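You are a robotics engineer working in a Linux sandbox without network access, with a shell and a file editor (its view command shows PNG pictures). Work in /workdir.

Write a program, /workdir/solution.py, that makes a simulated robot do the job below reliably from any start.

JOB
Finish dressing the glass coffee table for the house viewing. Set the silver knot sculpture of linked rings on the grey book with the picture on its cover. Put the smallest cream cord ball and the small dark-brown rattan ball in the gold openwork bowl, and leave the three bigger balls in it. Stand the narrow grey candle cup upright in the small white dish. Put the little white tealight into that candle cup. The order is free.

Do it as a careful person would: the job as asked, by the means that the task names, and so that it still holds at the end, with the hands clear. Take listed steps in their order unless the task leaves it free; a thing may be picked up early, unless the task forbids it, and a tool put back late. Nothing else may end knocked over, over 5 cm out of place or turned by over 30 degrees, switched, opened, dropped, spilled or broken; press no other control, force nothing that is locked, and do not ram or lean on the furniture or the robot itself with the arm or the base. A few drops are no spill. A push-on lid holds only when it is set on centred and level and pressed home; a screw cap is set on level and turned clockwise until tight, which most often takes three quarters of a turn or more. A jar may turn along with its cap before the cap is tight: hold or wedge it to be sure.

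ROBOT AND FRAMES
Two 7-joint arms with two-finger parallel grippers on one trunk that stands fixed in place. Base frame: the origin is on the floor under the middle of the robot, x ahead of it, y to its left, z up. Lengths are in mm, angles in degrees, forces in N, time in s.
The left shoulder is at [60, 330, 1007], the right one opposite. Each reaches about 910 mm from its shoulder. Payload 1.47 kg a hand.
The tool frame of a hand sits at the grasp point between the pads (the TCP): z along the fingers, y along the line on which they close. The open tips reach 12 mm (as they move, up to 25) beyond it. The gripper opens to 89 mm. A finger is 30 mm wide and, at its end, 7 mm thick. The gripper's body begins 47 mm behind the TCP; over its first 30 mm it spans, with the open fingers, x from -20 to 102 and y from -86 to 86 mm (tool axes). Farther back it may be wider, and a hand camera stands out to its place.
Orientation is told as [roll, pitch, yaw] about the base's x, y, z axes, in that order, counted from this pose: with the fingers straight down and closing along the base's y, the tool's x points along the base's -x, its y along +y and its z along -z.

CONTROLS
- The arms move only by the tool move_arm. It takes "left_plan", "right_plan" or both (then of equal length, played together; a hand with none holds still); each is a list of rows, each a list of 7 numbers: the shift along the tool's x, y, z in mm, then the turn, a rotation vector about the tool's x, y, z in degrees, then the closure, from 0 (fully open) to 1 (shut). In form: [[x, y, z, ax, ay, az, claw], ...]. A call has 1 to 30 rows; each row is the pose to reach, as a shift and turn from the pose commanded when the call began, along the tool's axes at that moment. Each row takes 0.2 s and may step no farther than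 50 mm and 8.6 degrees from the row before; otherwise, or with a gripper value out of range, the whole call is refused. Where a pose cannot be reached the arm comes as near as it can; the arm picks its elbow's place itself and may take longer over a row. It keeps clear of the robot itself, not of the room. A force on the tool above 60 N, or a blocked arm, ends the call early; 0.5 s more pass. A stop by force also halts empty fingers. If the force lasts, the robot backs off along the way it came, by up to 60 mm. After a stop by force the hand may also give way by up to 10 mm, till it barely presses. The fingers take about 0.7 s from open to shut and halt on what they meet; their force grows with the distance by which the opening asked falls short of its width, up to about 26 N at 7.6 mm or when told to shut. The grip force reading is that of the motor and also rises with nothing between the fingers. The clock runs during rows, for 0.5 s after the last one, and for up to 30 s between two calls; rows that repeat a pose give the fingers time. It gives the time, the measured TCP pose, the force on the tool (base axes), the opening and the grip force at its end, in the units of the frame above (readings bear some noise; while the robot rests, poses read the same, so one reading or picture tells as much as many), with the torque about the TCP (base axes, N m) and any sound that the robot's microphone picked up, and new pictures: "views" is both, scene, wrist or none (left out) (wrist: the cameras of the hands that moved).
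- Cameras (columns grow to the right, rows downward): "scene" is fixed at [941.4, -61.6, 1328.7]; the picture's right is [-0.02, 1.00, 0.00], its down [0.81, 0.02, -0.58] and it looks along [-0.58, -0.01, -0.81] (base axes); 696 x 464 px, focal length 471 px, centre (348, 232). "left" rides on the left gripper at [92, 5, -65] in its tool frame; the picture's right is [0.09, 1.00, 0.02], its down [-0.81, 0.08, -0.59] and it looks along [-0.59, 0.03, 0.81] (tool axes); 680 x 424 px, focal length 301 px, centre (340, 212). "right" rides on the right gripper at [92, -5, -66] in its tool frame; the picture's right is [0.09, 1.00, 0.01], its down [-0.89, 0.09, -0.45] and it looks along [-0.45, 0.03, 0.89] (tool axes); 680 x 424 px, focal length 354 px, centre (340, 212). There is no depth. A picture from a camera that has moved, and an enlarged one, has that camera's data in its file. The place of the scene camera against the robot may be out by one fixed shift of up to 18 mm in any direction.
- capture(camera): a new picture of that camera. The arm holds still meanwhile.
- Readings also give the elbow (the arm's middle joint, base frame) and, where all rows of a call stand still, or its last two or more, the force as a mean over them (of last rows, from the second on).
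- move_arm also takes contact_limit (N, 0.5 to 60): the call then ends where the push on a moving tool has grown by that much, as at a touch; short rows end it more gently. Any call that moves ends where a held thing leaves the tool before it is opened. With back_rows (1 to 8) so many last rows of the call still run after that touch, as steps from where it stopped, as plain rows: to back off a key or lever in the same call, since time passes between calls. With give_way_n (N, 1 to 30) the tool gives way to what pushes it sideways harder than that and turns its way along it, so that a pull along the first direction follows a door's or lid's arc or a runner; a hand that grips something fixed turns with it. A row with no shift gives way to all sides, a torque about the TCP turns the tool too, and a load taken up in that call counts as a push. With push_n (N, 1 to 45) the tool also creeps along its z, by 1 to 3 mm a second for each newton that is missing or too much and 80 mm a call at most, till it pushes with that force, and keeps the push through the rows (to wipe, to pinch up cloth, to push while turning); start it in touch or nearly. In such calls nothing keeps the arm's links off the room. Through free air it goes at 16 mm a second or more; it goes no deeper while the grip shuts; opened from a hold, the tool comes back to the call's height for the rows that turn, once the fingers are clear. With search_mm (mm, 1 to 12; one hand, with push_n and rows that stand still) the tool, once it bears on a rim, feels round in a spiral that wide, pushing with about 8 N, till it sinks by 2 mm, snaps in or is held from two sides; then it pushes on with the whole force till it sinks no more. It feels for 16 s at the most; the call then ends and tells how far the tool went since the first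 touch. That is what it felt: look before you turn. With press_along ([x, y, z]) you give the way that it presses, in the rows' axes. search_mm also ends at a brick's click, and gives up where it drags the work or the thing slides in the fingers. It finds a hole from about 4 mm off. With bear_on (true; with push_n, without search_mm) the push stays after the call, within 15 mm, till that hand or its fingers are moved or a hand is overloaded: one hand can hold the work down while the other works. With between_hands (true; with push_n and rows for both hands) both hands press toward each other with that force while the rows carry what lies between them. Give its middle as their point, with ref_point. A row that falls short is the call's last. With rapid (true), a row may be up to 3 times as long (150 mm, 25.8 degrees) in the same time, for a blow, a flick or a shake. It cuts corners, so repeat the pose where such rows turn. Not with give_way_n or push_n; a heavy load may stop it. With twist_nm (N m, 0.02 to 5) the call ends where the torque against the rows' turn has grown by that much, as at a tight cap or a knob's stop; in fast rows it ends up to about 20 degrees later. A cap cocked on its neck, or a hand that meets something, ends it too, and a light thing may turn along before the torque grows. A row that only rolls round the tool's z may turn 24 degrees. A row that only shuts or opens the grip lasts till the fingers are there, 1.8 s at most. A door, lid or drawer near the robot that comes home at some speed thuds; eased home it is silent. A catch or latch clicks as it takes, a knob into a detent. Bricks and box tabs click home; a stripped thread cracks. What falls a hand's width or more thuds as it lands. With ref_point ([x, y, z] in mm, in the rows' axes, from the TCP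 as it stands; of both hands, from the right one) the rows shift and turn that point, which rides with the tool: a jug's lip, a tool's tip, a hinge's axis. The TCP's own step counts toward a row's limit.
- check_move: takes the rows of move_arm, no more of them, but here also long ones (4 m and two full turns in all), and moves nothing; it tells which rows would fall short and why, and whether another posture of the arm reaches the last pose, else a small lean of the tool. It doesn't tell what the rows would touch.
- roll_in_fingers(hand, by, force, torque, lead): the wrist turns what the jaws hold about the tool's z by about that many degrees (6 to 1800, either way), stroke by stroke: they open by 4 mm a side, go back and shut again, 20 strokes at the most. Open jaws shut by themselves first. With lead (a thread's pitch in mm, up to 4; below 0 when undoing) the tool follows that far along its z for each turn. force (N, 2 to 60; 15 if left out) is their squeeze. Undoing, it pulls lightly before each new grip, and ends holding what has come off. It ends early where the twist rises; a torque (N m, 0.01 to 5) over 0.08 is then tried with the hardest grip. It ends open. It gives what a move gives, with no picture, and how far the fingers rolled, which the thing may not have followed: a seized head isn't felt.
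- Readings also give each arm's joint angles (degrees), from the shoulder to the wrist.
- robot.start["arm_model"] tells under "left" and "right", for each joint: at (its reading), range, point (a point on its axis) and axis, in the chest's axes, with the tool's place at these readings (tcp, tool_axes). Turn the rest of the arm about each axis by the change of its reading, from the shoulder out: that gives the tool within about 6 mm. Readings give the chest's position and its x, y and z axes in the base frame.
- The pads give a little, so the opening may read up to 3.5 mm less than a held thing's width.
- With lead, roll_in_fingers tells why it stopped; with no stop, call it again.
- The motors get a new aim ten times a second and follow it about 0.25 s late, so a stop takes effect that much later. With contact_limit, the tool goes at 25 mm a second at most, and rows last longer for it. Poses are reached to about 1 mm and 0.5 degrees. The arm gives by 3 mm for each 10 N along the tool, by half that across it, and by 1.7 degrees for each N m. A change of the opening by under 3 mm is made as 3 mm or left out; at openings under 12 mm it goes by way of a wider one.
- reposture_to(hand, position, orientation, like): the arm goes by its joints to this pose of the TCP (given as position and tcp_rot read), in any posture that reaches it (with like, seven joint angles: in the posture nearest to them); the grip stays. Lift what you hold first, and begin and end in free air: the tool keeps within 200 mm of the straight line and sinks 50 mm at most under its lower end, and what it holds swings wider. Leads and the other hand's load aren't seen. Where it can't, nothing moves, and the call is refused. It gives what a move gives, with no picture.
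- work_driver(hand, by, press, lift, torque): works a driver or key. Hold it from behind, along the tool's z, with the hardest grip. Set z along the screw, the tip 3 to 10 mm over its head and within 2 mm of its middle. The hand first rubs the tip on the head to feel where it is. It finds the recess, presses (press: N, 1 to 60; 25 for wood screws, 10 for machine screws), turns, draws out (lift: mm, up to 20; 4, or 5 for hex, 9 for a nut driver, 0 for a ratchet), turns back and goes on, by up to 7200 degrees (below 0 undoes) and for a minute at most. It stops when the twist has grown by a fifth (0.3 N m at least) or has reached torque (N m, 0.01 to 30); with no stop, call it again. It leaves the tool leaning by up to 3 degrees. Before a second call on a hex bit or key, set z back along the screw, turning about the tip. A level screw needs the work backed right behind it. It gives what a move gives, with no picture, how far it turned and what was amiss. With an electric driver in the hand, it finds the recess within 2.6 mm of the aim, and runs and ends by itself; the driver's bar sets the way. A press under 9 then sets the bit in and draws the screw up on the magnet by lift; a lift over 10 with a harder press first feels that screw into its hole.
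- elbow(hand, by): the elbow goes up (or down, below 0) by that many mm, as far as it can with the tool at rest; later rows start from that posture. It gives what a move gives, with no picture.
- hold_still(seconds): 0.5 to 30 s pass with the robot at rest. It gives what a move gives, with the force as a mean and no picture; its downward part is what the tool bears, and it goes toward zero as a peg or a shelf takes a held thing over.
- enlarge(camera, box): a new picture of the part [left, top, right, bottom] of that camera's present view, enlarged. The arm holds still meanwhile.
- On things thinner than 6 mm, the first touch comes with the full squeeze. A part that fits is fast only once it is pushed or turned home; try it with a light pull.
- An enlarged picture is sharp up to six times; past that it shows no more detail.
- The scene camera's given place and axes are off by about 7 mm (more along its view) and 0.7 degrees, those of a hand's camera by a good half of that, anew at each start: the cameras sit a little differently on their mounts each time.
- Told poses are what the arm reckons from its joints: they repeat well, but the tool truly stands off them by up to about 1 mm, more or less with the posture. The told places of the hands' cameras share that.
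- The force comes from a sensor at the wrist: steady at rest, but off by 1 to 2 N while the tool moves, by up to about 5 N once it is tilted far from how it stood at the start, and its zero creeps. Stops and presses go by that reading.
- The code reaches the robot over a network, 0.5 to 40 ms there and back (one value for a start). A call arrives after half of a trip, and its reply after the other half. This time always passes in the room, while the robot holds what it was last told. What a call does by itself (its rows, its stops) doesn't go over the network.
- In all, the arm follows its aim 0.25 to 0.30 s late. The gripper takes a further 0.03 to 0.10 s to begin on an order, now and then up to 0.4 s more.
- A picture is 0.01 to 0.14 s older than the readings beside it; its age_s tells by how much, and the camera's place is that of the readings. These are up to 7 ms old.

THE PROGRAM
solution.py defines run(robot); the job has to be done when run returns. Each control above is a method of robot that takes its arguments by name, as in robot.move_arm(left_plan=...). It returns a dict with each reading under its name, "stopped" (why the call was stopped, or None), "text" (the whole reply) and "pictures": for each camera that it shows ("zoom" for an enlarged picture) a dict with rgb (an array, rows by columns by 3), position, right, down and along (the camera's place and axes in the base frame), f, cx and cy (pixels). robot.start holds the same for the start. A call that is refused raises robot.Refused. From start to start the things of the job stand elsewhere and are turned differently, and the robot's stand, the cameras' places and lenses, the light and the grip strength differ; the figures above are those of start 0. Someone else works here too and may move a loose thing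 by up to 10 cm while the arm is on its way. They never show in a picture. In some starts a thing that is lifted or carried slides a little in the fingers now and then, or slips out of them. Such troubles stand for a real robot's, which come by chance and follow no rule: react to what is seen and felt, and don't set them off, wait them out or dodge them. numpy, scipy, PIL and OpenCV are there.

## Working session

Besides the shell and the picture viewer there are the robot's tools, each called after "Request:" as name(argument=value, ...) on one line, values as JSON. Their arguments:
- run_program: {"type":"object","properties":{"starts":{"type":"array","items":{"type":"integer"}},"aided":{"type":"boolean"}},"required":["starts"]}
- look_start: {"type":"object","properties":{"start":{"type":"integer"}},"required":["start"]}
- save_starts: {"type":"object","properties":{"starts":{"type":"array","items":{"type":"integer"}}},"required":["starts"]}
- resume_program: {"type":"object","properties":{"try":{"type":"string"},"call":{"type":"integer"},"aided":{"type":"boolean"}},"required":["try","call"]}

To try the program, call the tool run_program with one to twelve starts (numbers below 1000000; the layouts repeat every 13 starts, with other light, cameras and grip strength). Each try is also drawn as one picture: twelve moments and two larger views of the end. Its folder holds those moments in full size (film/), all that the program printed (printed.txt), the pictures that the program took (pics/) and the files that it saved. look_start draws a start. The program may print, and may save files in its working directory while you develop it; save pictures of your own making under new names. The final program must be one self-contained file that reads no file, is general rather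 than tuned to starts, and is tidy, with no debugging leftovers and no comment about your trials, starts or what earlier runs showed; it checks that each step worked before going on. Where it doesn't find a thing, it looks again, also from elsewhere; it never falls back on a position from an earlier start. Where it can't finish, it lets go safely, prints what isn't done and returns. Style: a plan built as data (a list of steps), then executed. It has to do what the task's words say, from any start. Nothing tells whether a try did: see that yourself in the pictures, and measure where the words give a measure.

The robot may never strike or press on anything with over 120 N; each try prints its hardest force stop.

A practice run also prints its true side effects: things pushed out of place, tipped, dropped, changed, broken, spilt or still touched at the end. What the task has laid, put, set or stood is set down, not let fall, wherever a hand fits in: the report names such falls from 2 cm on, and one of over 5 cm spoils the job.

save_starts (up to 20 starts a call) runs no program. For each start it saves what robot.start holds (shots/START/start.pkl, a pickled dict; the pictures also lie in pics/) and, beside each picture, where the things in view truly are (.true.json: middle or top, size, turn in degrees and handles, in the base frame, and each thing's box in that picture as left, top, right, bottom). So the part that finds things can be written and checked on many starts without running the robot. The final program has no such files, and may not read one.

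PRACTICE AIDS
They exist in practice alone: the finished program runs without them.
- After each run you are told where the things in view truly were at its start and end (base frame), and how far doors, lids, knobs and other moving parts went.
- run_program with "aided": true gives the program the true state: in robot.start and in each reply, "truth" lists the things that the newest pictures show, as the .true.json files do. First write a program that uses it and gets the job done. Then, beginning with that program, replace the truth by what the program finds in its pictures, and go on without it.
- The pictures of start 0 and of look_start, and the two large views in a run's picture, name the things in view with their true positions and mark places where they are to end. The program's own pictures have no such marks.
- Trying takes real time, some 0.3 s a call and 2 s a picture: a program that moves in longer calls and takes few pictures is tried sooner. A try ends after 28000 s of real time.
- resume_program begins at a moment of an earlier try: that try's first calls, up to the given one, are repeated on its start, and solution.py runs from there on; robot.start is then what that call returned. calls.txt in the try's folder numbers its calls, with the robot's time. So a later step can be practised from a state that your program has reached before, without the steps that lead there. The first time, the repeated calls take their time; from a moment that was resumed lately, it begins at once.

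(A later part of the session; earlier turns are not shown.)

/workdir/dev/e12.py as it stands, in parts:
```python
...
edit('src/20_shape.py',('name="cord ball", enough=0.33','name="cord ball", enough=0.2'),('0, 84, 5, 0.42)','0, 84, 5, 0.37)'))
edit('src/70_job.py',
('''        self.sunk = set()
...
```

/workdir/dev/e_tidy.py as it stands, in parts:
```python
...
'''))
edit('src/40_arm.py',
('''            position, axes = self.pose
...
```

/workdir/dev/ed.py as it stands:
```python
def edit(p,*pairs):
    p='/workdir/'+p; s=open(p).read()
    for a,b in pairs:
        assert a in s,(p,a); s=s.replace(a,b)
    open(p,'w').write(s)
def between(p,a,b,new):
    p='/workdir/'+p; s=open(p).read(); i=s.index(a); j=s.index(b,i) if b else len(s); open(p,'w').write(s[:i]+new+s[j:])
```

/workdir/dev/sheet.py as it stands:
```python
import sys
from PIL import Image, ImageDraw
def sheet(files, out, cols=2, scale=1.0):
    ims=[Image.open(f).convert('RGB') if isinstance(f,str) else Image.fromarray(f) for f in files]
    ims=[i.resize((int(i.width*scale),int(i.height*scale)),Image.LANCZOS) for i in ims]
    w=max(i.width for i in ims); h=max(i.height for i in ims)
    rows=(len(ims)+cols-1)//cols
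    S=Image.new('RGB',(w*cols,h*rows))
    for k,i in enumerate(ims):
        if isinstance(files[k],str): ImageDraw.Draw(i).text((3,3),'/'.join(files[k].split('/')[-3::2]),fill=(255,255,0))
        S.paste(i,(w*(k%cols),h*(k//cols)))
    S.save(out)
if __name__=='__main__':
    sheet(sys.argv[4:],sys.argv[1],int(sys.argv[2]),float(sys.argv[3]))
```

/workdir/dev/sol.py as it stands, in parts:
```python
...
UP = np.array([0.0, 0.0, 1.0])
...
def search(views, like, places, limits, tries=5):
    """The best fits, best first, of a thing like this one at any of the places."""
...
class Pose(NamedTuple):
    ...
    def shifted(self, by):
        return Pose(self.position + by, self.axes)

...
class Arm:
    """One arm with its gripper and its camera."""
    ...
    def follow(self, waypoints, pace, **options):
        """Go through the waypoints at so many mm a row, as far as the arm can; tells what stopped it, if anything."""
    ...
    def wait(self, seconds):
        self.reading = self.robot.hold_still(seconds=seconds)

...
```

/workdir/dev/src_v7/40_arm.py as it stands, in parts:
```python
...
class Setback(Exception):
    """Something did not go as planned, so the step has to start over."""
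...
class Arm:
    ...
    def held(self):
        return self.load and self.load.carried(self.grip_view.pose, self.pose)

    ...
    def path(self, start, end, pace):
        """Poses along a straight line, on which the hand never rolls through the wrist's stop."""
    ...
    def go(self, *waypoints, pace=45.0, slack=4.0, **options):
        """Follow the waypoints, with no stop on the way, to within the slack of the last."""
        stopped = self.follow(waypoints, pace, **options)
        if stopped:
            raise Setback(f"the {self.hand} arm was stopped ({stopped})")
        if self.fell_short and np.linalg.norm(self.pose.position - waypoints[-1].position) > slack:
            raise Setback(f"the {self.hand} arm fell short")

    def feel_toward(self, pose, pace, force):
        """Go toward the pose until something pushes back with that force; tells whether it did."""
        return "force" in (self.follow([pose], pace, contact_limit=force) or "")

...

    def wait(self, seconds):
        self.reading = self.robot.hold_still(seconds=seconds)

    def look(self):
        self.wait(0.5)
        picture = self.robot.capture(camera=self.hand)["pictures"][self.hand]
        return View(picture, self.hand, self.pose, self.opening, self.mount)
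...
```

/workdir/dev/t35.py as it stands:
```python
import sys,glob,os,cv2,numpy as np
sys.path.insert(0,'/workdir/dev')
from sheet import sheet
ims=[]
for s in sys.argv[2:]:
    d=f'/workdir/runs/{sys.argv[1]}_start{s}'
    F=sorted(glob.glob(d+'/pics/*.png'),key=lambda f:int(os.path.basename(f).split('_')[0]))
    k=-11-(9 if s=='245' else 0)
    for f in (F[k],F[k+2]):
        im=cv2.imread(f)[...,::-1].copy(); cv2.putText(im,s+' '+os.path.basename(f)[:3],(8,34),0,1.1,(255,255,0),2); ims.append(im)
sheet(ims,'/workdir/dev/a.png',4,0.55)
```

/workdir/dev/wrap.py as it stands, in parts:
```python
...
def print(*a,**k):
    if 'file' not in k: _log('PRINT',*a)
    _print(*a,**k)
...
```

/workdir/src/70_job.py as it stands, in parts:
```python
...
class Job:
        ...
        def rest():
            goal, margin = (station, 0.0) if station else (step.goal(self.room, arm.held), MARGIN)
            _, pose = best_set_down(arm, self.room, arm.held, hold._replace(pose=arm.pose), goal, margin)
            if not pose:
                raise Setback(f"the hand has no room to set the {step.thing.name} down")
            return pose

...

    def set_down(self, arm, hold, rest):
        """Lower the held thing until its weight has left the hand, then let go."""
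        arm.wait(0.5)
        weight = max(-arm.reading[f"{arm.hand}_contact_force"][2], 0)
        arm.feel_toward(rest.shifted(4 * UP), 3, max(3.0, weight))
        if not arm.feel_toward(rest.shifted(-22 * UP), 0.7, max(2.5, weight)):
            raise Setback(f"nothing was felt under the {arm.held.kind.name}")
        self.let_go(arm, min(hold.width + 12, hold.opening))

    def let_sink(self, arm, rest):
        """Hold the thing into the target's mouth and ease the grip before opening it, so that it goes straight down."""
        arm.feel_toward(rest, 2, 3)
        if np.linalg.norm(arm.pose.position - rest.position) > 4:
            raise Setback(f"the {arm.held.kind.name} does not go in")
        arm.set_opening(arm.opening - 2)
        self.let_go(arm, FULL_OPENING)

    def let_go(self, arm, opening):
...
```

Request:
run_program(starts=[260,261,262,263,264,265,266,267,268,269,270,271])

```text
start 260: the program ran to its end; ended at 365 s after 228 calls; force stops 0; side effects: none; picture: runs/048_start260/film.png
truly, at the start (base frame, mm): knot sculpture middle [464.0, 248.0, 427.0], turned 180.0 degrees; grey design book middle [465.0, 34.0, 431.0], turned -91.0 degrees; small cotton cord ball middle [282.0, -63.0, 415.0], turned 100.0 degrees; small rattan ball middle [667.0, -153.0, 414.0], turned 90.0 degrees; narrow candle cup middle [280.0, 156.0, 426.0], turned -166.0 degrees; trinket dish top [684.0, 161.0, 391.0], turned -170.0 degrees; tealight middle [313.0, 49.0, 391.0], turned -97.0 degrees; votive top [280.0, 156.0, 387.0], turned -166.0 degrees; medium cotton cord ball middle [540.0, -285.0, 460.0], turned -162.0 degrees; medium cotton cord ball middle [452.0, -287.0, 459.0], turned -154.0 degrees; grey design book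 cover middle [466.0, 34.0, 441.0], turned to -0.0 degrees (shut 0.0, open 175.0); openwork bowl middle [497.0, -310.0, 454.0], turned -156.0 degrees; black photo book cover middle [476.0, 26.0, 419.0], turned to -0.0 degrees (shut 0.0, open 175.0); medium twine ball middle [498.0, -359.0, 458.0], turned -159.0 degrees; black photo book middle [477.0, 26.0, 402.0], turned 88.0 degrees; glass coffee table middle [489.0, -122.0, 194.0], turned 90.0 degrees
truly, at the end (base frame, mm): knot sculpture middle [464.0, 34.0, 486.0], turned -122.0 degrees; grey design book middle [465.0, 34.0, 431.0], turned -91.0 degrees; small cotton cord ball middle [426.0, -358.0, 475.0], turned 78.0 degrees; small rattan ball middle [573.0, -354.0, 475.0], turned 55.0 degrees; narrow candle cup middle [684.0, 161.0, 434.0], turned -97.0 degrees; medium twine ball middle [499.0, -361.0, 458.0], turned -161.0 degrees; medium cotton cord ball middle [452.0, -289.0, 459.0], turned -154.0 degrees; openwork bowl middle [497.0, -312.0, 454.0], turned -156.0 degrees; medium cotton cord ball middle [540.0, -287.0, 460.0], turned -162.0 degrees
truly, parts that move: grey design book cover turns from 0 (shut) to 175 (open) degrees: -0 at the start, -0 to -0 on the way, -0 at the end; black photo book cover turns from 0 (shut) to 175 (open) degrees: -0 at the start, -0 to -0 on the way, -0 at the end

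start 261: the program ran to its end; ended at 404 s after 259 calls; force stops 0; side effects: none; picture: runs/048_start261/film.png
truly, at the start (base frame, mm): knot sculpture middle [453.0, -276.0, 430.0], turned -4.0 degrees; grey design book middle [450.0, -72.0, 435.0], turned -91.0 degrees; small cotton cord ball middle [668.0, 160.0, 419.0], turned 0.0 degrees; small rattan ball middle [274.0, 2.0, 418.0], turned -87.0 degrees; narrow candle cup middle [623.0, -176.0, 430.0], turned 69.0 degrees; trinket dish top [260.0, -128.0, 395.0], turned -94.0 degrees; tealight middle [667.0, -34.0, 396.0], turned 32.0 degrees; votive top [623.0, -176.0, 392.0], turned 69.0 degrees; grey design book cover middle [452.0, -72.0, 444.0], turned to -0.0 degrees (shut 0.0, open 175.0); medium cotton cord ball middle [504.0, 318.0, 462.0], turned 81.0 degrees; black photo book cover middle [453.0, -60.0, 423.0], turned to -0.0 degrees (shut 0.0, open 175.0); medium cotton cord ball middle [456.0, 246.0, 463.0], turned 73.0 degrees; black photo book middle [454.0, -61.0, 406.0], turned 82.0 degrees; openwork bowl middle [461.0, 295.0, 458.0], turned 79.0 degrees; medium twine ball middle [420.0, 321.0, 462.0], turned 75.0 degrees
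truly, at the end (base frame, mm): knot sculpture middle [450.0, -71.0, 488.0], turned 106.0 degrees; grey design book middle [450.0, -72.0, 435.0], turned -91.0 degrees; small cotton cord ball middle [386.0, 248.0, 482.0], turned 25.0 degrees; openwork bowl top [461.0, 295.0, 417.0], turned 79.0 degrees; small rattan ball middle [531.0, 248.0, 475.0], turned -74.0 degrees; narrow candle cup middle [261.0, -127.0, 438.0], turned 99.0 degrees; trinket dish top [260.0, -128.0, 395.0], turned -94.0 degrees; tealight middle [265.0, -128.0, 407.0], turned 43.0 degrees; votive top [261.0, -127.0, 399.0], turned 99.0 degrees; medium twine ball middle [420.0, 321.0, 461.0], turned 75.0 degrees; medium cotton cord ball middle [504.0, 318.0, 462.0], turned 81.0 degrees; openwork bowl middle [461.0, 295.0, 458.0], turned 79.0 degrees; medium cotton cord ball middle [456.0, 246.0, 463.0], turned 72.0 degrees
truly, parts that move: grey design book cover turns from 0 (shut) to 175 (open) degrees: -0 at the start, -0 to -0 on the way, -0 at the end; black photo book cover turns from 0 (shut) to 175 (open) degrees: -0 at the start, -0 to -0 on the way, -0 at the end

start 262: the program ran to its end; ended at 355 s after 227 calls; force stops 0; side effects: none; picture: runs/048_start262/film.png
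truly, at the start (base frame, mm): knot sculpture middle [525.0, 264.0, 435.0], turned 174.0 degrees; grey design book middle [538.0, 71.0, 440.0], turned 85.0 degrees; small cotton cord ball middle [304.0, -71.0, 423.0], turned 84.0 degrees; small rattan ball middle [690.0, -165.0, 422.0], turned 84.0 degrees; narrow candle cup middle [330.0, 251.0, 434.0], turned 75.0 degrees; trinket dish top [742.0, 178.0, 400.0], turned -77.0 degrees; tealight middle [347.0, 78.0, 400.0], turned -11.0 degrees; votive top [330.0, 251.0, 396.0], turned 75.0 degrees; medium cotton cord ball middle [525.0, -259.0, 466.0], turned -154.0 degrees; medium cotton cord ball middle [442.0, -273.0, 465.0], turned -147.0 degrees; openwork bowl middle [487.0, -288.0, 460.0], turned -149.0 degrees; medium twine ball middle [495.0, -335.0, 464.0], turned -152.0 degrees; grey design book cover middle [537.0, 72.0, 450.0], turned to -0.0 degrees (shut 0.0, open 175.0); black photo book cover middle [514.0, 51.0, 428.0], turned to -0.0 degrees (shut 0.0, open 175.0); glass coffee table middle [511.0, -116.0, 199.0], turned 84.0 degrees; black photo book middle [512.0, 51.0, 411.0], turned -95.0 degrees
truly, at the end (base frame, mm): knot sculpture middle [539.0, 72.0, 494.0], turned -126.0 degrees; grey design book middle [538.0, 71.0, 440.0], turned 85.0 degrees; small cotton cord ball middle [566.0, -316.0, 480.0], turned 24.0 degrees; small rattan ball middle [425.0, -339.0, 477.0], turned 124.0 degrees; narrow candle cup middle [742.0, 179.0, 441.0], turned 44.0 degrees; trinket dish top [742.0, 178.0, 400.0], turned -77.0 degrees; votive top [742.0, 179.0, 403.0], turned 44.0 degrees; medium twine ball middle [494.0, -334.0, 464.0], turned -153.0 degrees; medium cotton cord ball middle [441.0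, -271.0, 465.0], turned -146.0 degrees; openwork bowl middle [487.0, -288.0, 460.0], turned -149.0 degrees; medium cotton cord ball middle [524.0, -258.0, 466.0], turned -150.0 degrees
truly, parts that move: grey design book cover turns from 0 (shut) to 175 (open) degrees: -0 at the start, -0 to -0 on the way, -0 at the end; black photo book cover turns from 0 (shut) to 175 (open) degrees: -0 at the start, -0 to -0 on the way, -0 at the end

start 263: the program ran to its end; ended at 396 s after 257 calls; force stops 0; side effects: none; picture: runs/048_start263/film.png
truly, at the start (base frame, mm): knot sculpture middle [510.0, -250.0, 426.0], turned -175.0 degrees; grey design book middle [486.0, -17.0, 430.0], turned -98.0 degrees; small cotton cord ball middle [681.0, -53.0, 416.0], turned 170.0 degrees; small rattan ball middle [310.0, 53.0, 415.0], turned -104.0 degrees; narrow candle cup middle [704.0, -224.0, 428.0], turned -86.0 degrees; trinket dish top [306.0, -184.0, 393.0], turned 85.0 degrees; tealight middle [718.0, -135.0, 393.0], turned -23.0 degrees; votive top [704.0, -224.0, 389.0], turned -86.0 degrees; medium cotton cord ball middle [517.0, 336.0, 460.0], turned 170.0 degrees; medium twine ball middle [447.0, 291.0, 458.0], turned 173.0 degrees; trinket dish middle [306.0, -184.0, 396.0], turned 85.0 degrees; openwork bowl middle [468.0, 334.0, 455.0], turned 176.0 degrees; grey design book cover middle [488.0, -18.0, 439.0], turned to -0.0 degrees (shut 0.0, open 175.0); medium cotton cord ball middle [440.0, 374.0, 459.0], turned 178.0 degrees; black photo book cover middle [507.0, -17.0, 419.0], turned to -0.0 degrees (shut 0.0, open 175.0); black photo book middle [508.0, -17.0, 403.0], turned 82.0 degrees
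truly, at the end (base frame, mm): knot sculpture middle [485.0, -16.0, 481.0], turned -79.0 degrees; grey design book middle [486.0, -17.0, 430.0], turned -98.0 degrees; small cotton cord ball middle [514.0, 263.0, 475.0], turned -98.0 degrees; small rattan ball middle [385.0, 329.0, 472.0], turned -52.0 degrees; narrow candle cup middle [306.0, -185.0, 435.0], turned -29.0 degrees; trinket dish top [306.0, -184.0, 393.0], turned 85.0 degrees; tealight middle [305.0, -182.0, 404.0], turned -4.0 degrees; votive top [306.0, -185.0, 396.0], turned -29.0 degrees; medium cotton cord ball middle [440.0, 374.0, 459.0], turned 178.0 degrees; openwork bowl middle [468.0, 334.0, 455.0], turned 176.0 degrees; medium cotton cord ball middle [517.0, 336.0, 460.0], turned 169.0 degrees; medium twine ball middle [447.0, 292.0, 458.0], turned 172.0 degrees
truly, parts that move: grey design book cover turns from 0 (shut) to 175 (open) degrees: -0 at the start, -0 to -0 on the way, -0 at the end; black photo book cover turns from 0 (shut) to 175 (open) degrees: -0 at the start, -0 to -0 on the way, -0 at the end
put the tealight into the cup: the tealight is not where it was

start 264: the program ran to its end; ended at 408 s after 261 calls; force stops 0; side effects: none; picture: runs/048_start264/film.png
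truly, at the start (base frame, mm): knot sculpture middle [478.0, -313.0, 442.0], turned -2.0 degrees; grey design book middle [475.0, -87.0, 447.0], turned -83.0 degrees; small cotton cord ball middle [675.0, 38.0, 429.0], turned -91.0 degrees; small rattan ball middle [301.0, 23.0, 428.0], turned 9.0 degrees; narrow candle cup middle [664.0, -253.0, 440.0], turned 80.0 degrees; trinket dish top [271.0, -167.0, 405.0], turned -92.0 degrees; tealight middle [674.0, -146.0, 406.0], turned 18.0 degrees; votive top [664.0, -253.0, 402.0], turned 80.0 degrees; medium twine ball middle [493.0, 225.0, 470.0], turned -119.0 degrees; grey design book cover middle [477.0, -87.0, 457.0], turned to -0.0 degrees (shut 0.0, open 175.0); black photo book cover middle [489.0, -98.0, 435.0], turned to -0.0 degrees (shut 0.0, open 175.0); openwork bowl middle [460.0, 260.0, 466.0], turned -116.0 degrees; medium cotton cord ball middle [476.0, 306.0, 472.0], turned -121.0 degrees; medium cotton cord ball middle [414.0, 249.0, 471.0], turned -113.0 degrees; black photo book middle [491.0, -98.0, 417.0], turned 91.0 degrees; glass coffee table middle [463.0, 67.0, 204.0], turned -92.0 degrees
truly, at the end (base frame, mm): knot sculpture middle [474.0, -88.0, 503.0], turned 107.0 degrees; grey design book middle [475.0, -87.0, 447.0], turned -83.0 degrees; small cotton cord ball middle [549.0, 276.0, 474.0], turned -77.0 degrees; small rattan ball middle [416.0, 325.0, 487.0], turned 5.0 degrees; narrow candle cup middle [272.0, -167.0, 447.0], turned 110.0 degrees; trinket dish top [271.0, -167.0, 405.0], turned -92.0 degrees; tealight middle [275.0, -163.0, 416.0], turned 37.0 degrees; votive top [272.0, -167.0, 409.0], turned 110.0 degrees; medium cotton cord ball middle [483.0, 307.0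, 470.0], turned 177.0 degrees; medium cotton cord ball middle [419.0, 252.0, 477.0], turned -112.0 degrees; openwork bowl middle [478.0, 264.0, 466.0], turned -118.0 degrees; medium twine ball middle [496.0, 225.0, 468.0], turned -121.0 degrees
truly, parts that move: grey design book cover turns from 0 (shut) to 175 (open) degrees: -0 at the start, -0 to -0 on the way, -0 at the end; black photo book cover turns from 0 (shut) to 175 (open) degrees: -0 at the start, -0 to -0 on the way, -0 at the end

start 265: the program ran to its end; ended at 418 s after 261 calls; force stops 0; side effects: none; picture: runs/048_start265/film.png
truly, at the start (base frame, mm): knot sculpture middle [495.0, -246.0, 431.0], turned 1.0 degrees; grey design book middle [476.0, -49.0, 436.0], turned -85.0 degrees; small cotton cord ball middle [663.0, 58.0, 420.0], turned 174.0 degrees; small rattan ball middle [289.0, 63.0, 419.0], turned 173.0 degrees; narrow candle cup middle [680.0, -137.0, 431.0], turned -72.0 degrees; trinket dish top [290.0, -190.0, 397.0], turned -81.0 degrees; tealight middle [688.0, -30.0, 397.0], turned 78.0 degrees; votive top [680.0, -137.0, 393.0], turned -72.0 degrees; medium twine ball middle [471.0, 273.0, 462.0], turned -139.0 degrees; medium cotton cord ball middle [483.0, 355.0, 463.0], turned -141.0 degrees; openwork bowl middle [452.0, 317.0, 458.0], turned -135.0 degrees; medium cotton cord ball middle [404.0, 322.0, 462.0], turned -133.0 degrees; glass coffee table middle [461.0, 123.0, 201.0], turned -89.0 degrees; grey design book cover middle [477.0, -49.0, 445.0], turned to -0.0 degrees (shut 0.0, open 175.0); black photo book cover middle [489.0, -27.0, 424.0], turned to -0.0 degrees (shut 0.0, open 175.0); black photo book middle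 [491.0, -27.0, 407.0], turned 94.0 degrees
truly, at the end (base frame, mm): knot sculpture middle [476.0, -48.0, 489.0], turned 105.0 degrees; grey design book middle [476.0, -49.0, 436.0], turned -85.0 degrees; small cotton cord ball middle [421.0, 392.0, 476.0], turned -66.0 degrees; small rattan ball middle [535.0, 305.0, 476.0], turned -140.0 degrees; narrow candle cup middle [291.0, -192.0, 438.0], turned -22.0 degrees; trinket dish top [290.0, -190.0, 397.0], turned -81.0 degrees; tealight middle [294.0, -191.0, 408.0], turned 69.0 degrees; votive top [291.0, -192.0, 400.0], turned -22.0 degrees; medium cotton cord ball middle [483.0, 355.0, 464.0], turned -144.0 degrees; medium cotton cord ball middle [404.0, 322.0, 462.0], turned -133.0 degrees; openwork bowl middle [452.0, 317.0, 458.0], turned -135.0 degrees; medium twine ball middle [471.0, 273.0, 462.0], turned -139.0 degrees
truly, parts that move: grey design book cover turns from 0 (shut) to 175 (open) degrees: -0 at the start, -0 to -0 on the way, -0 at the end; black photo book cover turns from 0 (shut) to 175 (open) degrees: -0 at the start, -0 to -0 on the way, -0 at the end

start 266: the program ran to its end; ended at 458 s after 291 calls; force stops 0; side effects: none; picture: runs/048_start266/film.png
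truly, at the start (base frame, mm): knot sculpture middle [530.0, -289.0, 448.0], turned -4.0 degrees; grey design book middle [522.0, -93.0, 453.0], turned -81.0 degrees; small cotton cord ball middle [732.0, 60.0, 436.0], turned -94.0 degrees; small rattan ball middle [303.0, 35.0, 436.0], turned 142.0 degrees; narrow candle cup middle [724.0, -281.0, 448.0], turned -17.0 degrees; trinket dish top [311.0, -85.0, 413.0], turned -106.0 degrees; tealight middle [706.0, -184.0, 414.0], turned -161.0 degrees; votive top [724.0, -281.0, 410.0], turned -17.0 degrees; medium cotton cord ball middle [535.0, 250.0, 480.0], turned 65.0 degrees; medium cotton cord ball middle [591.0, 313.0, 479.0], turned 72.0 degrees; openwork bowl middle [546.0, 297.0, 474.0], turned 70.0 degrees; medium twine ball middle [510.0, 328.0, 478.0], turned 67.0 degrees; grey design book cover middle [524.0, -93.0, 462.0], turned to -0.0 degrees (shut 0.0, open 175.0)
truly, at the end (base frame, mm): knot sculpture middle [521.0, -93.0, 505.0], turned 98.0 degrees; grey design book middle [522.0, -93.0, 453.0], turned -81.0 degrees; small cotton cord ball middle [566.0, 380.0, 494.0], turned -11.0 degrees; small rattan ball middle [610.0, 246.0, 493.0], turned 152.0 degrees; narrow candle cup middle [312.0, -85.0, 455.0], turned 23.0 degrees; trinket dish top [311.0, -85.0, 413.0], turned -106.0 degrees; votive top [312.0, -85.0, 417.0], turned 23.0 degrees; medium twine ball middle [513.0, 332.0, 478.0], turned 67.0 degrees; openwork bowl middle [549.0, 300.0, 474.0], turned 70.0 degrees; medium cotton cord ball middle [595.0, 316.0, 479.0], turned 72.0 degrees; medium cotton cord ball middle [538.0, 253.0, 480.0], turned 65.0 degrees
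truly, parts that move: grey design book cover turns from 0 (shut) to 175 (open) degrees: -0 at the start, -0 to -0 on the way, -0 at the end; black photo book cover turns from 0 (shut) to 175 (open) degrees: -0 at the start, -0 to -0 on the way, -0 at the end

start 267: the program ran to its end; ended at 454 s after 297 calls; force stops 0; side effects: none; picture: runs/048_start267/film.png
truly, at the start (base frame, mm): knot sculpture middle [465.0, -263.0, 423.0], turned -7.0 degrees; grey design book middle [475.0, -64.0, 428.0], turned -93.0 degrees; small cotton cord ball middle [676.0, 66.0, 409.0], turned -96.0 degrees; small rattan ball middle [308.0, 160.0, 408.0], turned -97.0 degrees; narrow candle cup middle [634.0, -280.0, 420.0], turned -97.0 degrees; trinket dish top [274.0, -44.0, 386.0], turned 6.0 degrees; tealight middle [639.0, -58.0, 387.0], turned -72.0 degrees; votive top [634.0, -280.0, 383.0], turned -97.0 degrees; medium cotton cord ball middle [533.0, 296.0, 451.0], turned 127.0 degrees; openwork bowl middle [498.0, 327.0, 445.0], turned 132.0 degrees; medium twine ball middle [455.0, 311.0, 449.0], turned 129.0 degrees; medium cotton cord ball middle [505.0, 373.0, 450.0], turned 134.0 degrees; grey design book cover middle [476.0, -64.0, 438.0], turned to -0.0 degrees (shut 0.0, open 175.0); black photo book cover middle [480.0, -40.0, 416.0], turned to -0.0 degrees (shut 0.0, open 175.0); black photo book middle [481.0, -40.0, 398.0], turned 93.0 degrees
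truly, at the end (base frame, mm): knot sculpture middle [475.0, -64.0, 483.0], turned 106.0 degrees; grey design book middle [475.0, -64.0, 428.0], turned -93.0 degrees; small cotton cord ball middle [493.0, 246.0, 465.0], turned 163.0 degrees; openwork bowl top [516.0, 323.0, 407.0], turned 132.0 degrees; small rattan ball middle [578.0, 353.0, 451.0], turned -56.0 degrees; narrow candle cup middle [274.0, -44.0, 427.0], turned -50.0 degrees; trinket dish top [274.0, -44.0, 386.0], turned 6.0 degrees; tealight middle [272.0, -42.0, 397.0], turned -22.0 degrees; votive top [274.0, -44.0, 390.0], turned -50.0 degrees; medium cotton cord ball middle [509.0, 370.0, 449.0], turned 138.0 degrees; medium twine ball middle [459.0, 308.0, 457.0], turned 127.0 degrees; openwork bowl middle [516.0, 323.0, 445.0], turned 132.0 degrees; medium cotton cord ball middle [541.0, 295.0, 445.0], turned 129.0 degrees
truly, parts that move: grey design book cover turns from 0 (shut) to 175 (open) degrees: -0 at the start, -0 to -0 on the way, -0 at the end; black photo book cover turns from 0 (shut) to 175 (open) degrees: -0 at the start, -0 to -0 on the way, -0 at the end
stand the candle cup in the dish: the candle cup is not where it was

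start 268: the program ran to its end; ended at 406 s after 261 calls; force stops 0; side effects: none; picture: runs/048_start268/film.png
truly, at the start (base frame, mm): knot sculpture middle [534.0, -301.0, 435.0], turned 2.0 degrees; grey design book middle [510.0, -108.0, 440.0], turned -162.0 degrees; small cotton cord ball middle [711.0, -59.0, 424.0], turned -65.0 degrees; small rattan ball middle [262.0, 9.0, 423.0], turned 101.0 degrees; narrow candle cup middle [707.0, -290.0, 435.0], turned -88.0 degrees; trinket dish top [309.0, -202.0, 401.0], turned 77.0 degrees; tealight middle [724.0, -198.0, 401.0], turned 83.0 degrees; votive top [707.0, -290.0, 397.0], turned -88.0 degrees; grey design book cover middle [511.0, -109.0, 450.0], turned to -0.0 degrees (shut 0.0, open 175.0); medium cotton cord ball middle [516.0, 213.0, 466.0], turned 11.0 degrees; black photo book cover middle [522.0, -92.0, 428.0], turned to -0.0 degrees (shut 0.0, open 175.0); trinket dish middle [309.0, -202.0, 404.0], turned 77.0 degrees; black photo book middle [523.0, -94.0, 411.0], turned 9.0 degrees; openwork bowl middle [480.0, 245.0, 462.0], turned 9.0 degrees; medium twine ball middle [491.0, 292.0, 466.0], turned 5.0 degrees; medium cotton cord ball middle [433.0, 233.0, 467.0], turned 3.0 degrees
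truly, at the end (base frame, mm): knot sculpture middle [509.0, -107.0, 493.0], turned 48.0 degrees; grey design book middle [510.0, -108.0, 440.0], turned -162.0 degrees; small cotton cord ball middle [462.0, 162.0, 481.0], turned 0.0 degrees; openwork bowl top [480.0, 242.0, 422.0], turned 9.0 degrees; small rattan ball middle [420.0, 300.0, 479.0], turned 118.0 degrees; narrow candle cup middle [307.0, -204.0, 442.0], turned -57.0 degrees; trinket dish top [309.0, -202.0, 401.0], turned 77.0 degrees; votive top [307.0, -204.0, 404.0], turned -57.0 degrees; medium twine ball middle [491.0, 287.0, 465.0], turned 8.0 degrees; medium cotton cord ball middle [433.0, 228.0, 467.0], turned -8.0 degrees; openwork bowl middle [480.0, 242.0, 462.0], turned 9.0 degrees; medium cotton cord ball middle [516.0, 209.0, 467.0], turned 13.0 degrees
truly, parts that move: grey design book cover turns from 0 (shut) to 175 (open) degrees: -0 at the start, -0 to -0 on the way, -0 at the end; black photo book cover turns from 0 (shut) to 175 (open) degrees: -0 at the start, -0 to -0 on the way, -0 at the end

start 269: the program ran to its end; ended at 411 s after 259 calls; force stops 0; side effects: none; picture: runs/048_start269/film.png
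truly, at the start (base frame, mm): knot sculpture middle [394.0, -315.0, 435.0], turned 6.0 degrees; grey design book middle [486.0, -77.0, 440.0], turned 81.0 degrees; small cotton cord ball middle [655.0, 42.0, 422.0], turned -47.0 degrees; small rattan ball middle [254.0, -1.0, 421.0], turned 57.0 degrees; narrow candle cup middle [668.0, -296.0, 433.0], turned -147.0 degrees; trinket dish top [265.0, -167.0, 399.0], turned -85.0 degrees; tealight middle [665.0, -154.0, 399.0], turned 105.0 degrees; votive top [668.0, -296.0, 395.0], turned -147.0 degrees; grey design book cover middle [484.0, -76.0, 450.0], turned to -0.0 degrees (shut 0.0, open 175.0); trinket dish middle [265.0, -167.0, 402.0], turned -85.0 degrees; black photo book cover middle [473.0, -93.0, 427.0], turned to -0.0 degrees (shut 0.0, open 175.0); black photo book middle [475.0, -94.0, 410.0], turned 81.0 degrees; medium cotton cord ball middle [398.0, 230.0, 466.0], turned 69.0 degrees; medium cotton cord ball middle [450.0, 298.0, 464.0], turned 77.0 degrees
truly, at the end (base frame, mm): knot sculpture middle [486.0, -75.0, 495.0], turned 100.0 degrees; grey design book middle [486.0, -77.0, 440.0], turned 81.0 degrees; small cotton cord ball middle [420.0, 369.0, 480.0], turned 52.0 degrees; small rattan ball middle [467.0, 235.0, 477.0], turned 77.0 degrees; narrow candle cup middle [267.0, -165.0, 441.0], turned -107.0 degrees; trinket dish top [265.0, -167.0, 399.0], turned -85.0 degrees; votive top [267.0, -165.0, 402.0], turned -107.0 degrees; medium twine ball middle [368.0, 319.0, 464.0], turned 68.0 degrees; medium cotton cord ball middle [450.0, 305.0, 464.0], turned 73.0 degrees; openwork bowl middle [405.0, 288.0, 460.0], turned 72.0 degrees; medium cotton cord ball middle [394.0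, 241.0, 466.0], turned 70.0 degrees
truly, parts that move: grey design book cover turns from 0 (shut) to 175 (open) degrees: -0 at the start, -0 to -0 on the way, -0 at the end; black photo book cover turns from 0 (shut) to 175 (open) degrees: -0 at the start, -0 to -0 on the way, -0 at the end

start 270: the program ran to its end; ended at 440 s after 292 calls; force stops 0; side effects: none; picture: runs/048_start270/film.png
truly, at the start (base frame, mm): knot sculpture middle [560.0, -289.0, 432.0], turned -143.0 degrees; grey design book middle [508.0, -83.0, 437.0], turned -168.0 degrees; small cotton cord ball middle [701.0, 24.0, 422.0], turned 62.0 degrees; small rattan ball middle [308.0, 2.0, 421.0], turned 167.0 degrees; narrow candle cup middle [738.0, -150.0, 434.0], turned -143.0 degrees; trinket dish top [333.0, -179.0, 399.0], turned -121.0 degrees; tealight middle [705.0, -60.0, 399.0], turned -1.0 degrees; votive top [738.0, -150.0, 395.0], turned -143.0 degrees; grey design book cover middle [509.0, -85.0, 446.0], turned to -0.0 degrees (shut 0.0, open 175.0); black photo book cover middle [522.0, -89.0, 425.0], turned to -0.0 degrees (shut 0.0, open 175.0); trinket dish middle [333.0, -179.0, 402.0], turned -121.0 degrees; black photo book middle [522.0, -87.0, 409.0], turned -166.0 degrees; medium cotton cord ball middle [490.0, 278.0, 466.0], turned 174.0 degrees; medium twine ball middle [423.0, 228.0, 465.0], turned 176.0 degrees; openwork bowl middle [441.0, 272.0, 461.0], turned 180.0 degrees; medium cotton cord ball middle [410.0, 310.0, 465.0], turned -178.0 degrees
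truly, at the end (base frame, mm): knot sculpture middle [507.0, -82.0, 488.0], turned -138.0 degrees; grey design book middle [508.0, -83.0, 437.0], turned -168.0 degrees; small cotton cord ball middle [494.0, 207.0, 481.0], turned 23.0 degrees; small rattan ball middle [358.0, 261.0, 478.0], turned -139.0 degrees; narrow candle cup middle [334.0, -179.0, 441.0], turned -143.0 degrees; trinket dish top [333.0, -179.0, 399.0], turned -121.0 degrees; tealight middle [329.0, -183.0, 410.0], turned 7.0 degrees; votive top [334.0, -179.0, 402.0], turned -143.0 degrees; medium cotton cord ball middle [410.0, 311.0, 465.0], turned -176.0 degrees; medium cotton cord ball middle [490.0, 280.0, 467.0], turned -177.0 degrees; openwork bowl middle [441.0, 272.0, 461.0], turned 180.0 degrees; medium twine ball middle [424.0, 229.0, 464.0], turned 177.0 degrees
truly, parts that move: grey design book cover turns from 0 (shut) to 175 (open) degrees: -0 at the start, -0 to -0 on the way, -0 at the end; black photo book cover turns from 0 (shut) to 175 (open) degrees: -0 at the start, -0 to -0 on the way, -0 at the end

start 271: the program ran to its end; ended at 394 s after 260 calls; force stops 0; side effects: none; picture: runs/048_start271/film.png
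truly, at the start (base frame, mm): knot sculpture middle [496.0, -241.0, 436.0], turned 0.0 degrees; grey design book middle [478.0, -40.0, 441.0], turned -97.0 degrees; small cotton cord ball middle [684.0, 92.0, 423.0], turned -36.0 degrees; small rattan ball middle [260.0, 48.0, 422.0], turned 115.0 degrees; narrow candle cup middle [670.0, -236.0, 434.0], turned -90.0 degrees; trinket dish top [267.0, -94.0, 399.0], turned -179.0 degrees; tealight middle [683.0, -21.0, 400.0], turned 153.0 degrees; votive top [670.0, -236.0, 396.0], turned -90.0 degrees; grey design book cover middle [480.0, -40.0, 450.0], turned to -0.0 degrees (shut 0.0, open 175.0); black photo book cover middle [485.0, -21.0, 428.0], turned to -0.0 degrees (shut 0.0, open 175.0); black photo book middle [487.0, -21.0, 411.0], turned 89.0 degrees; medium cotton cord ball middle [485.0, 312.0, 465.0], turned 4.0 degrees
truly, at the end (base frame, mm): knot sculpture middle [477.0, -42.0, 495.0], turned 113.0 degrees; grey design book middle [478.0, -40.0, 441.0], turned -97.0 degrees; small cotton cord ball middle [402.0, 413.0, 480.0], turned -60.0 degrees; small rattan ball middle [535.0, 361.0, 477.0], turned 174.0 degrees; narrow candle cup middle [266.0, -93.0, 441.0], turned -53.0 degrees; trinket dish top [267.0, -94.0, 399.0], turned -179.0 degrees; tealight middle [268.0, -89.0, 411.0], turned 171.0 degrees; votive top [266.0, -94.0, 403.0], turned -53.0 degrees; medium twine ball middle [471.0, 392.0, 464.0], turned -2.0 degrees; medium cotton cord ball middle [407.0, 340.0, 466.0], turned -1.0 degrees; openwork bowl middle [455.0, 348.0, 460.0], turned 2.0 degrees; medium cotton cord ball middle [486.0, 310.0, 465.0], turned 4.0 degrees
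truly, parts that move: grey design book cover turns from 0 (shut) to 175 (open) degrees: -0 at the start, -0 to -0 on the way, -0 at the end; black photo book cover turns from 0 (shut) to 175 (open) degrees: -0 at the start, -0 to -0 on the way, -0 at the end
```

```bash
cd /workdir; python dev/t35.py 048 260 262 266 268 269; python - <<'EOF'
import glob,re,numpy as np
out=[]
for f in sorted(glob.glob('/workdir/runs/0[1-4]*/log.txt')):
    kind=None; rest=None
    for l in open(f):
        m=re.search(r'CHOOSE \S+ (\w+ ?\w*) (left|right)',l)
        if m: kind=m.group(1); rest=None
        m=re.search(r'  rest \[(.*?)\] ?(station)?',l)
        if m: rest=None if m.group(2) else float(m.group(1).split()[2])
        m=re.search(r'RELEASE \[(.*?)\]',l)
        if m and rest and kind and 'ball' in kind and f[14:17]>='018': out.append(round(float(m.group(1).split()[2])-rest,1)); rest=None
print(len(out),sorted(out))
EOF
```

```text
68 [-9.7, -8.4, -7.4, -7.3, -6.5, -6.4, -6.4, -5.2, -5.0, -4.6, -4.3, -4.2, -4.1, -4.1, -4.0, -3.9, -3.8, -3.7, -3.6, -3.5, -3.2, -2.7, -2.7, -2.7, -2.6, -2.5, -2.5, -2.4, -2.4, -2.4, -2.3, -2.3, -2.2, -2.0, -1.9, -1.9, -1.9, -1.8, -1.8, -1.7, -1.7, -1.6, -1.5, -1.4, -1.3, -1.3, -1.3, -0.9, -0.8, -0.7, -0.5, -0.5, -0.4, -0.3, 0.0, 0.0, 0.2, 0.2, 0.3, 0.5, 1.0, 1.1, 1.6, 1.9, 2.3, 3.4, 5.4, 14.9]
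```

View /workdir/dev/a.png

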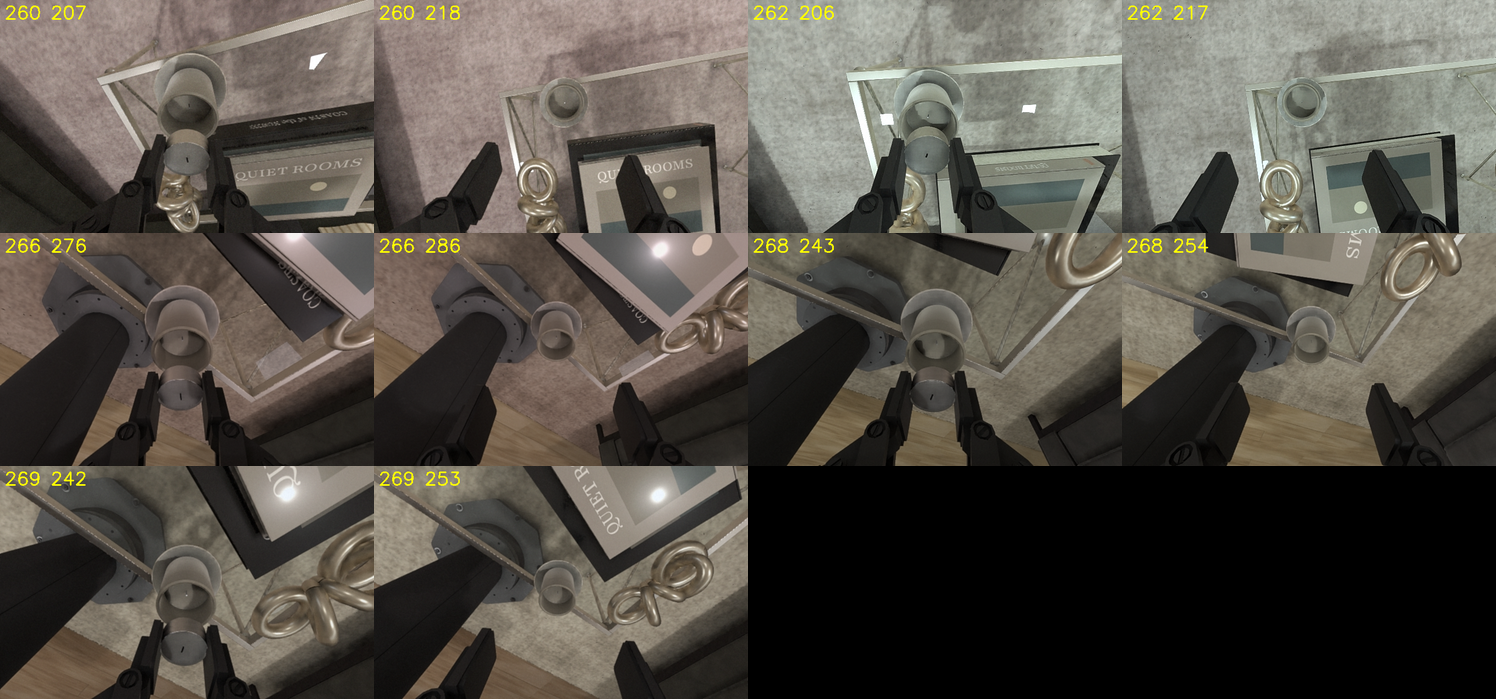

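```bash
cd /workdir && sed -n 60,76p runs/048_start267/calls.txt | tr '\n' ';'; echo; sed -n 96,112p runs/048_start264/calls.txt | tr '\n' ';'; cat > dev/t_bowl1.py <<'EOF'


def run(robot):
    np.set_printoptions(precision=2, suppress=True)
    arm = Arm(robot, "left")
    arm.claw = 1 - 0.7 * 62 / 89

    def force():
        arm.wait(0.5)
        return np.array(arm.reading["left_contact_force"])

    for _ in range(4):
        print("air", force())
    zero = force()
    start = arm.pose
    for down in [10, 20, 28] + list(range(32, 60, 2)):
        arm.follow([start.shifted(-down * UP)], 3)
        f = force() - zero
        t = {x["name"]: x.get("centre") for x in robot.capture(camera="scene")["truth"]} if down % 4 == 0 else {}
        print(40 - down, f, round(float(np.linalg.norm(f)), 2), t.get("openwork bowl"))
EOF
cat dev/sol.py dev/t_bowl1.py > solution.py
```

```text
60 109.7 s move_arm;61 110.7 s hold_still;62 110.7 s capture;63 112.9 s move_arm;64 114.9 s move_arm;65 117.2 s move_arm;66 118.3 s hold_still;67 118.3 s capture;68 121.2 s move_arm;69 122.2 s hold_still;70 125.3 s move_arm;71 130.7 s move_arm;72 134.3 s move_arm;73 135.5 s move_arm;74 137.2 s move_arm;75 138.4 s move_arm;76 141.6 s move_arm;
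96 167.6 s move_arm;97 168.6 s hold_still;98 168.6 s capture;99 170.3 s move_arm;100 172.4 s move_arm;101 175.2 s move_arm;102 176.2 s hold_still;103 176.2 s capture;104 179.0 s move_arm;105 180.0 s hold_still;106 183.2 s move_arm;107 188.6 s move_arm;108 191.5 s move_arm;109 192.9 s move_arm;110 194.6 s move_arm;111 195.8 s move_arm;112 199.0 s move_arm;
```

Request:
resume_program(try="048_start267", call=68, aided=true)

```text
start 267: the program ran to its end; ended at 158 s after 48 calls; force stops 0; side effects: ball is still touched; picture: runs/049_start267/film.png
truly, at the start (base frame, mm): knot sculpture middle [465.0, -263.0, 423.0], turned -7.0 degrees; grey design book middle [475.0, -64.0, 428.0], turned -93.0 degrees; small cotton cord ball middle [676.0, 66.0, 409.0], turned -96.0 degrees; small rattan ball middle [308.0, 160.0, 408.0], turned -97.0 degrees; narrow candle cup middle [634.0, -280.0, 420.0], turned -97.0 degrees; trinket dish top [274.0, -44.0, 386.0], turned 6.0 degrees; tealight middle [639.0, -58.0, 387.0], turned -72.0 degrees; votive top [634.0, -280.0, 383.0], turned -97.0 degrees; medium cotton cord ball middle [533.0, 296.0, 451.0], turned 127.0 degrees; openwork bowl middle [498.0, 327.0, 445.0], turned 132.0 degrees; medium twine ball middle [455.0, 311.0, 449.0], turned 129.0 degrees; medium cotton cord ball middle [505.0, 373.0, 450.0], turned 134.0 degrees; grey design book cover middle [476.0, -64.0, 438.0], turned to -0.0 degrees (shut 0.0, open 175.0); black photo book cover middle [480.0, -40.0, 416.0], turned to -0.0 degrees (shut 0.0, open 175.0); black photo book middle [481.0, -40.0, 398.0], turned 93.0 degrees
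truly, at the end (base frame, mm): knot sculpture middle [465.0, -263.0, 423.0], turned -7.0 degrees; grey design book middle [475.0, -64.0, 428.0], turned -93.0 degrees; small cotton cord ball middle [676.0, 66.0, 409.0], turned -96.0 degrees; small rattan ball middle [578.0, 354.0, 452.0], turned -62.0 degrees; narrow candle cup middle [634.0, -280.0, 420.0], turned -97.0 degrees; trinket dish top [274.0, -44.0, 386.0], turned 6.0 degrees; tealight middle [639.0, -58.0, 387.0], turned -72.0 degrees; votive top [634.0, -280.0, 383.0], turned -97.0 degrees; medium cotton cord ball middle [511.0, 374.0, 447.0], turned 133.0 degrees; openwork bowl middle [514.0, 331.0, 445.0], turned 132.0 degrees; medium cotton cord ball middle [537.0, 296.0, 447.0], turned 156.0 degrees; medium twine ball middle [459.0, 314.0, 456.0], turned 125.0 degrees; glass coffee table middle [483.0, 109.0, 189.0], turned -97.0 degrees; black photo book cover middle [480.0, -40.0, 416.0], turned to -0.0 degrees (shut 0.0, open 175.0); black photo book middle [481.0, -40.0, 398.0], turned 93.0 degrees; grey design book cover middle [476.0, -64.0, 438.0], turned to -0.0 degrees (shut 0.0, open 175.0)
truly, parts that move: grey design book cover turns from 0 (shut) to 175 (open) degrees: -0 at the start, -0 to -0 on the way, -0 at the end; black photo book cover turns from 0 (shut) to 175 (open) degrees: -0 at the start, -0 to -0 on the way, -0 at the end
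air [ 0.   0.  -0.3]
air [ 0.   0.  -0.4]
air [ 0.  -0.1 -0.3]
air [-0.1  0.  -0.4]
30 [0.1 0.  0. ] 0.1 None
20 [0.1 0.1 0.1] 0.17 [498.0, 327.0, 445.0]
12 [ 0.1 -0.1  0. ] 0.14 [498.0, 327.0, 445.0]
8 [0.  0.1 0. ] 0.1 [498.0, 327.0, 445.0]
6 [0.1 0.2 0. ] 0.22 None
4 [0.1 0.1 0. ] 0.14 [498.0, 327.0, 445.0]
2 [-0.1 -0.1  0. ] 0.14 None
0 [ 0.1 -0.1  0. ] 0.14 [498.0, 327.0, 445.0]
-2 [-0.2  0.1  0.2] 0.3 None
-4 [-0.5 -0.1  0.7] 0.87 [502.0, 328.0, 445.0]
-6 [-0.9 -0.1  0.6] 1.09 None
-8 [-0.4  0.   1.2] 1.26 [506.0, 329.0, 445.0]
-10 [-0.8  0.   0.4] 0.89 None
-12 [-0.8 -0.1  1.5] 1.7 [509.0, 330.0, 445.0]
-14 [0.  0.1 0.1] 0.14 None
-16 [-0.4 -0.1  0.7] 0.81 [513.0, 331.0, 445.0]
-18 [-0.7  0.   0.9] 1.14 None
```

```bash
cd /workdir && python - <<'EOF'
import sys; sys.path.insert(0,'dev')
from ed import *
between('src/70_job.py','    def set_down(self','    def let_sink(self','''    def set_down(self, arm, hold, rest):
        """Lower the held thing bit by bit until its weight has left the hand, then let go."""
        hanging = arm.steady_force()
        weight = -hanging[2]
        arm.feel_toward(rest.shifted(4 * UP), 3, max(3.0, weight))
        for rise in range(2, -23, -2):
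            bumped = arm.feel_toward(rest.shifted(rise * UP), 0.7, max(2.5, weight))
            if bumped or np.linalg.norm(arm.steady_force() - hanging) > max(0.6, weight):
                self.let_go(arm, min(hold.width + 12, hold.opening))
                return
        raise Setback(f"nothing was felt under the {arm.held.kind.name}")

''')
edit('src/40_arm.py',('''    def wait(self, seconds):
        self.reading = self.robot.hold_still(seconds=seconds)

    def look(self):
        self.wait(0.5)
''','''    def settle(self):
        self.reading = self.robot.hold_still(seconds=0.5)

    def steady_force(self):
        """The force on the tool at rest, which tells of far lighter touches than a moving tool can feel."""
        self.settle()
        return np.array(self.reading[f"{self.hand}_contact_force"], float)

    def look(self):
        self.settle()
'''))
EOF
grep -n "wait(" src/*.py; sh dev/build.sh
```

```text
(no output)
```

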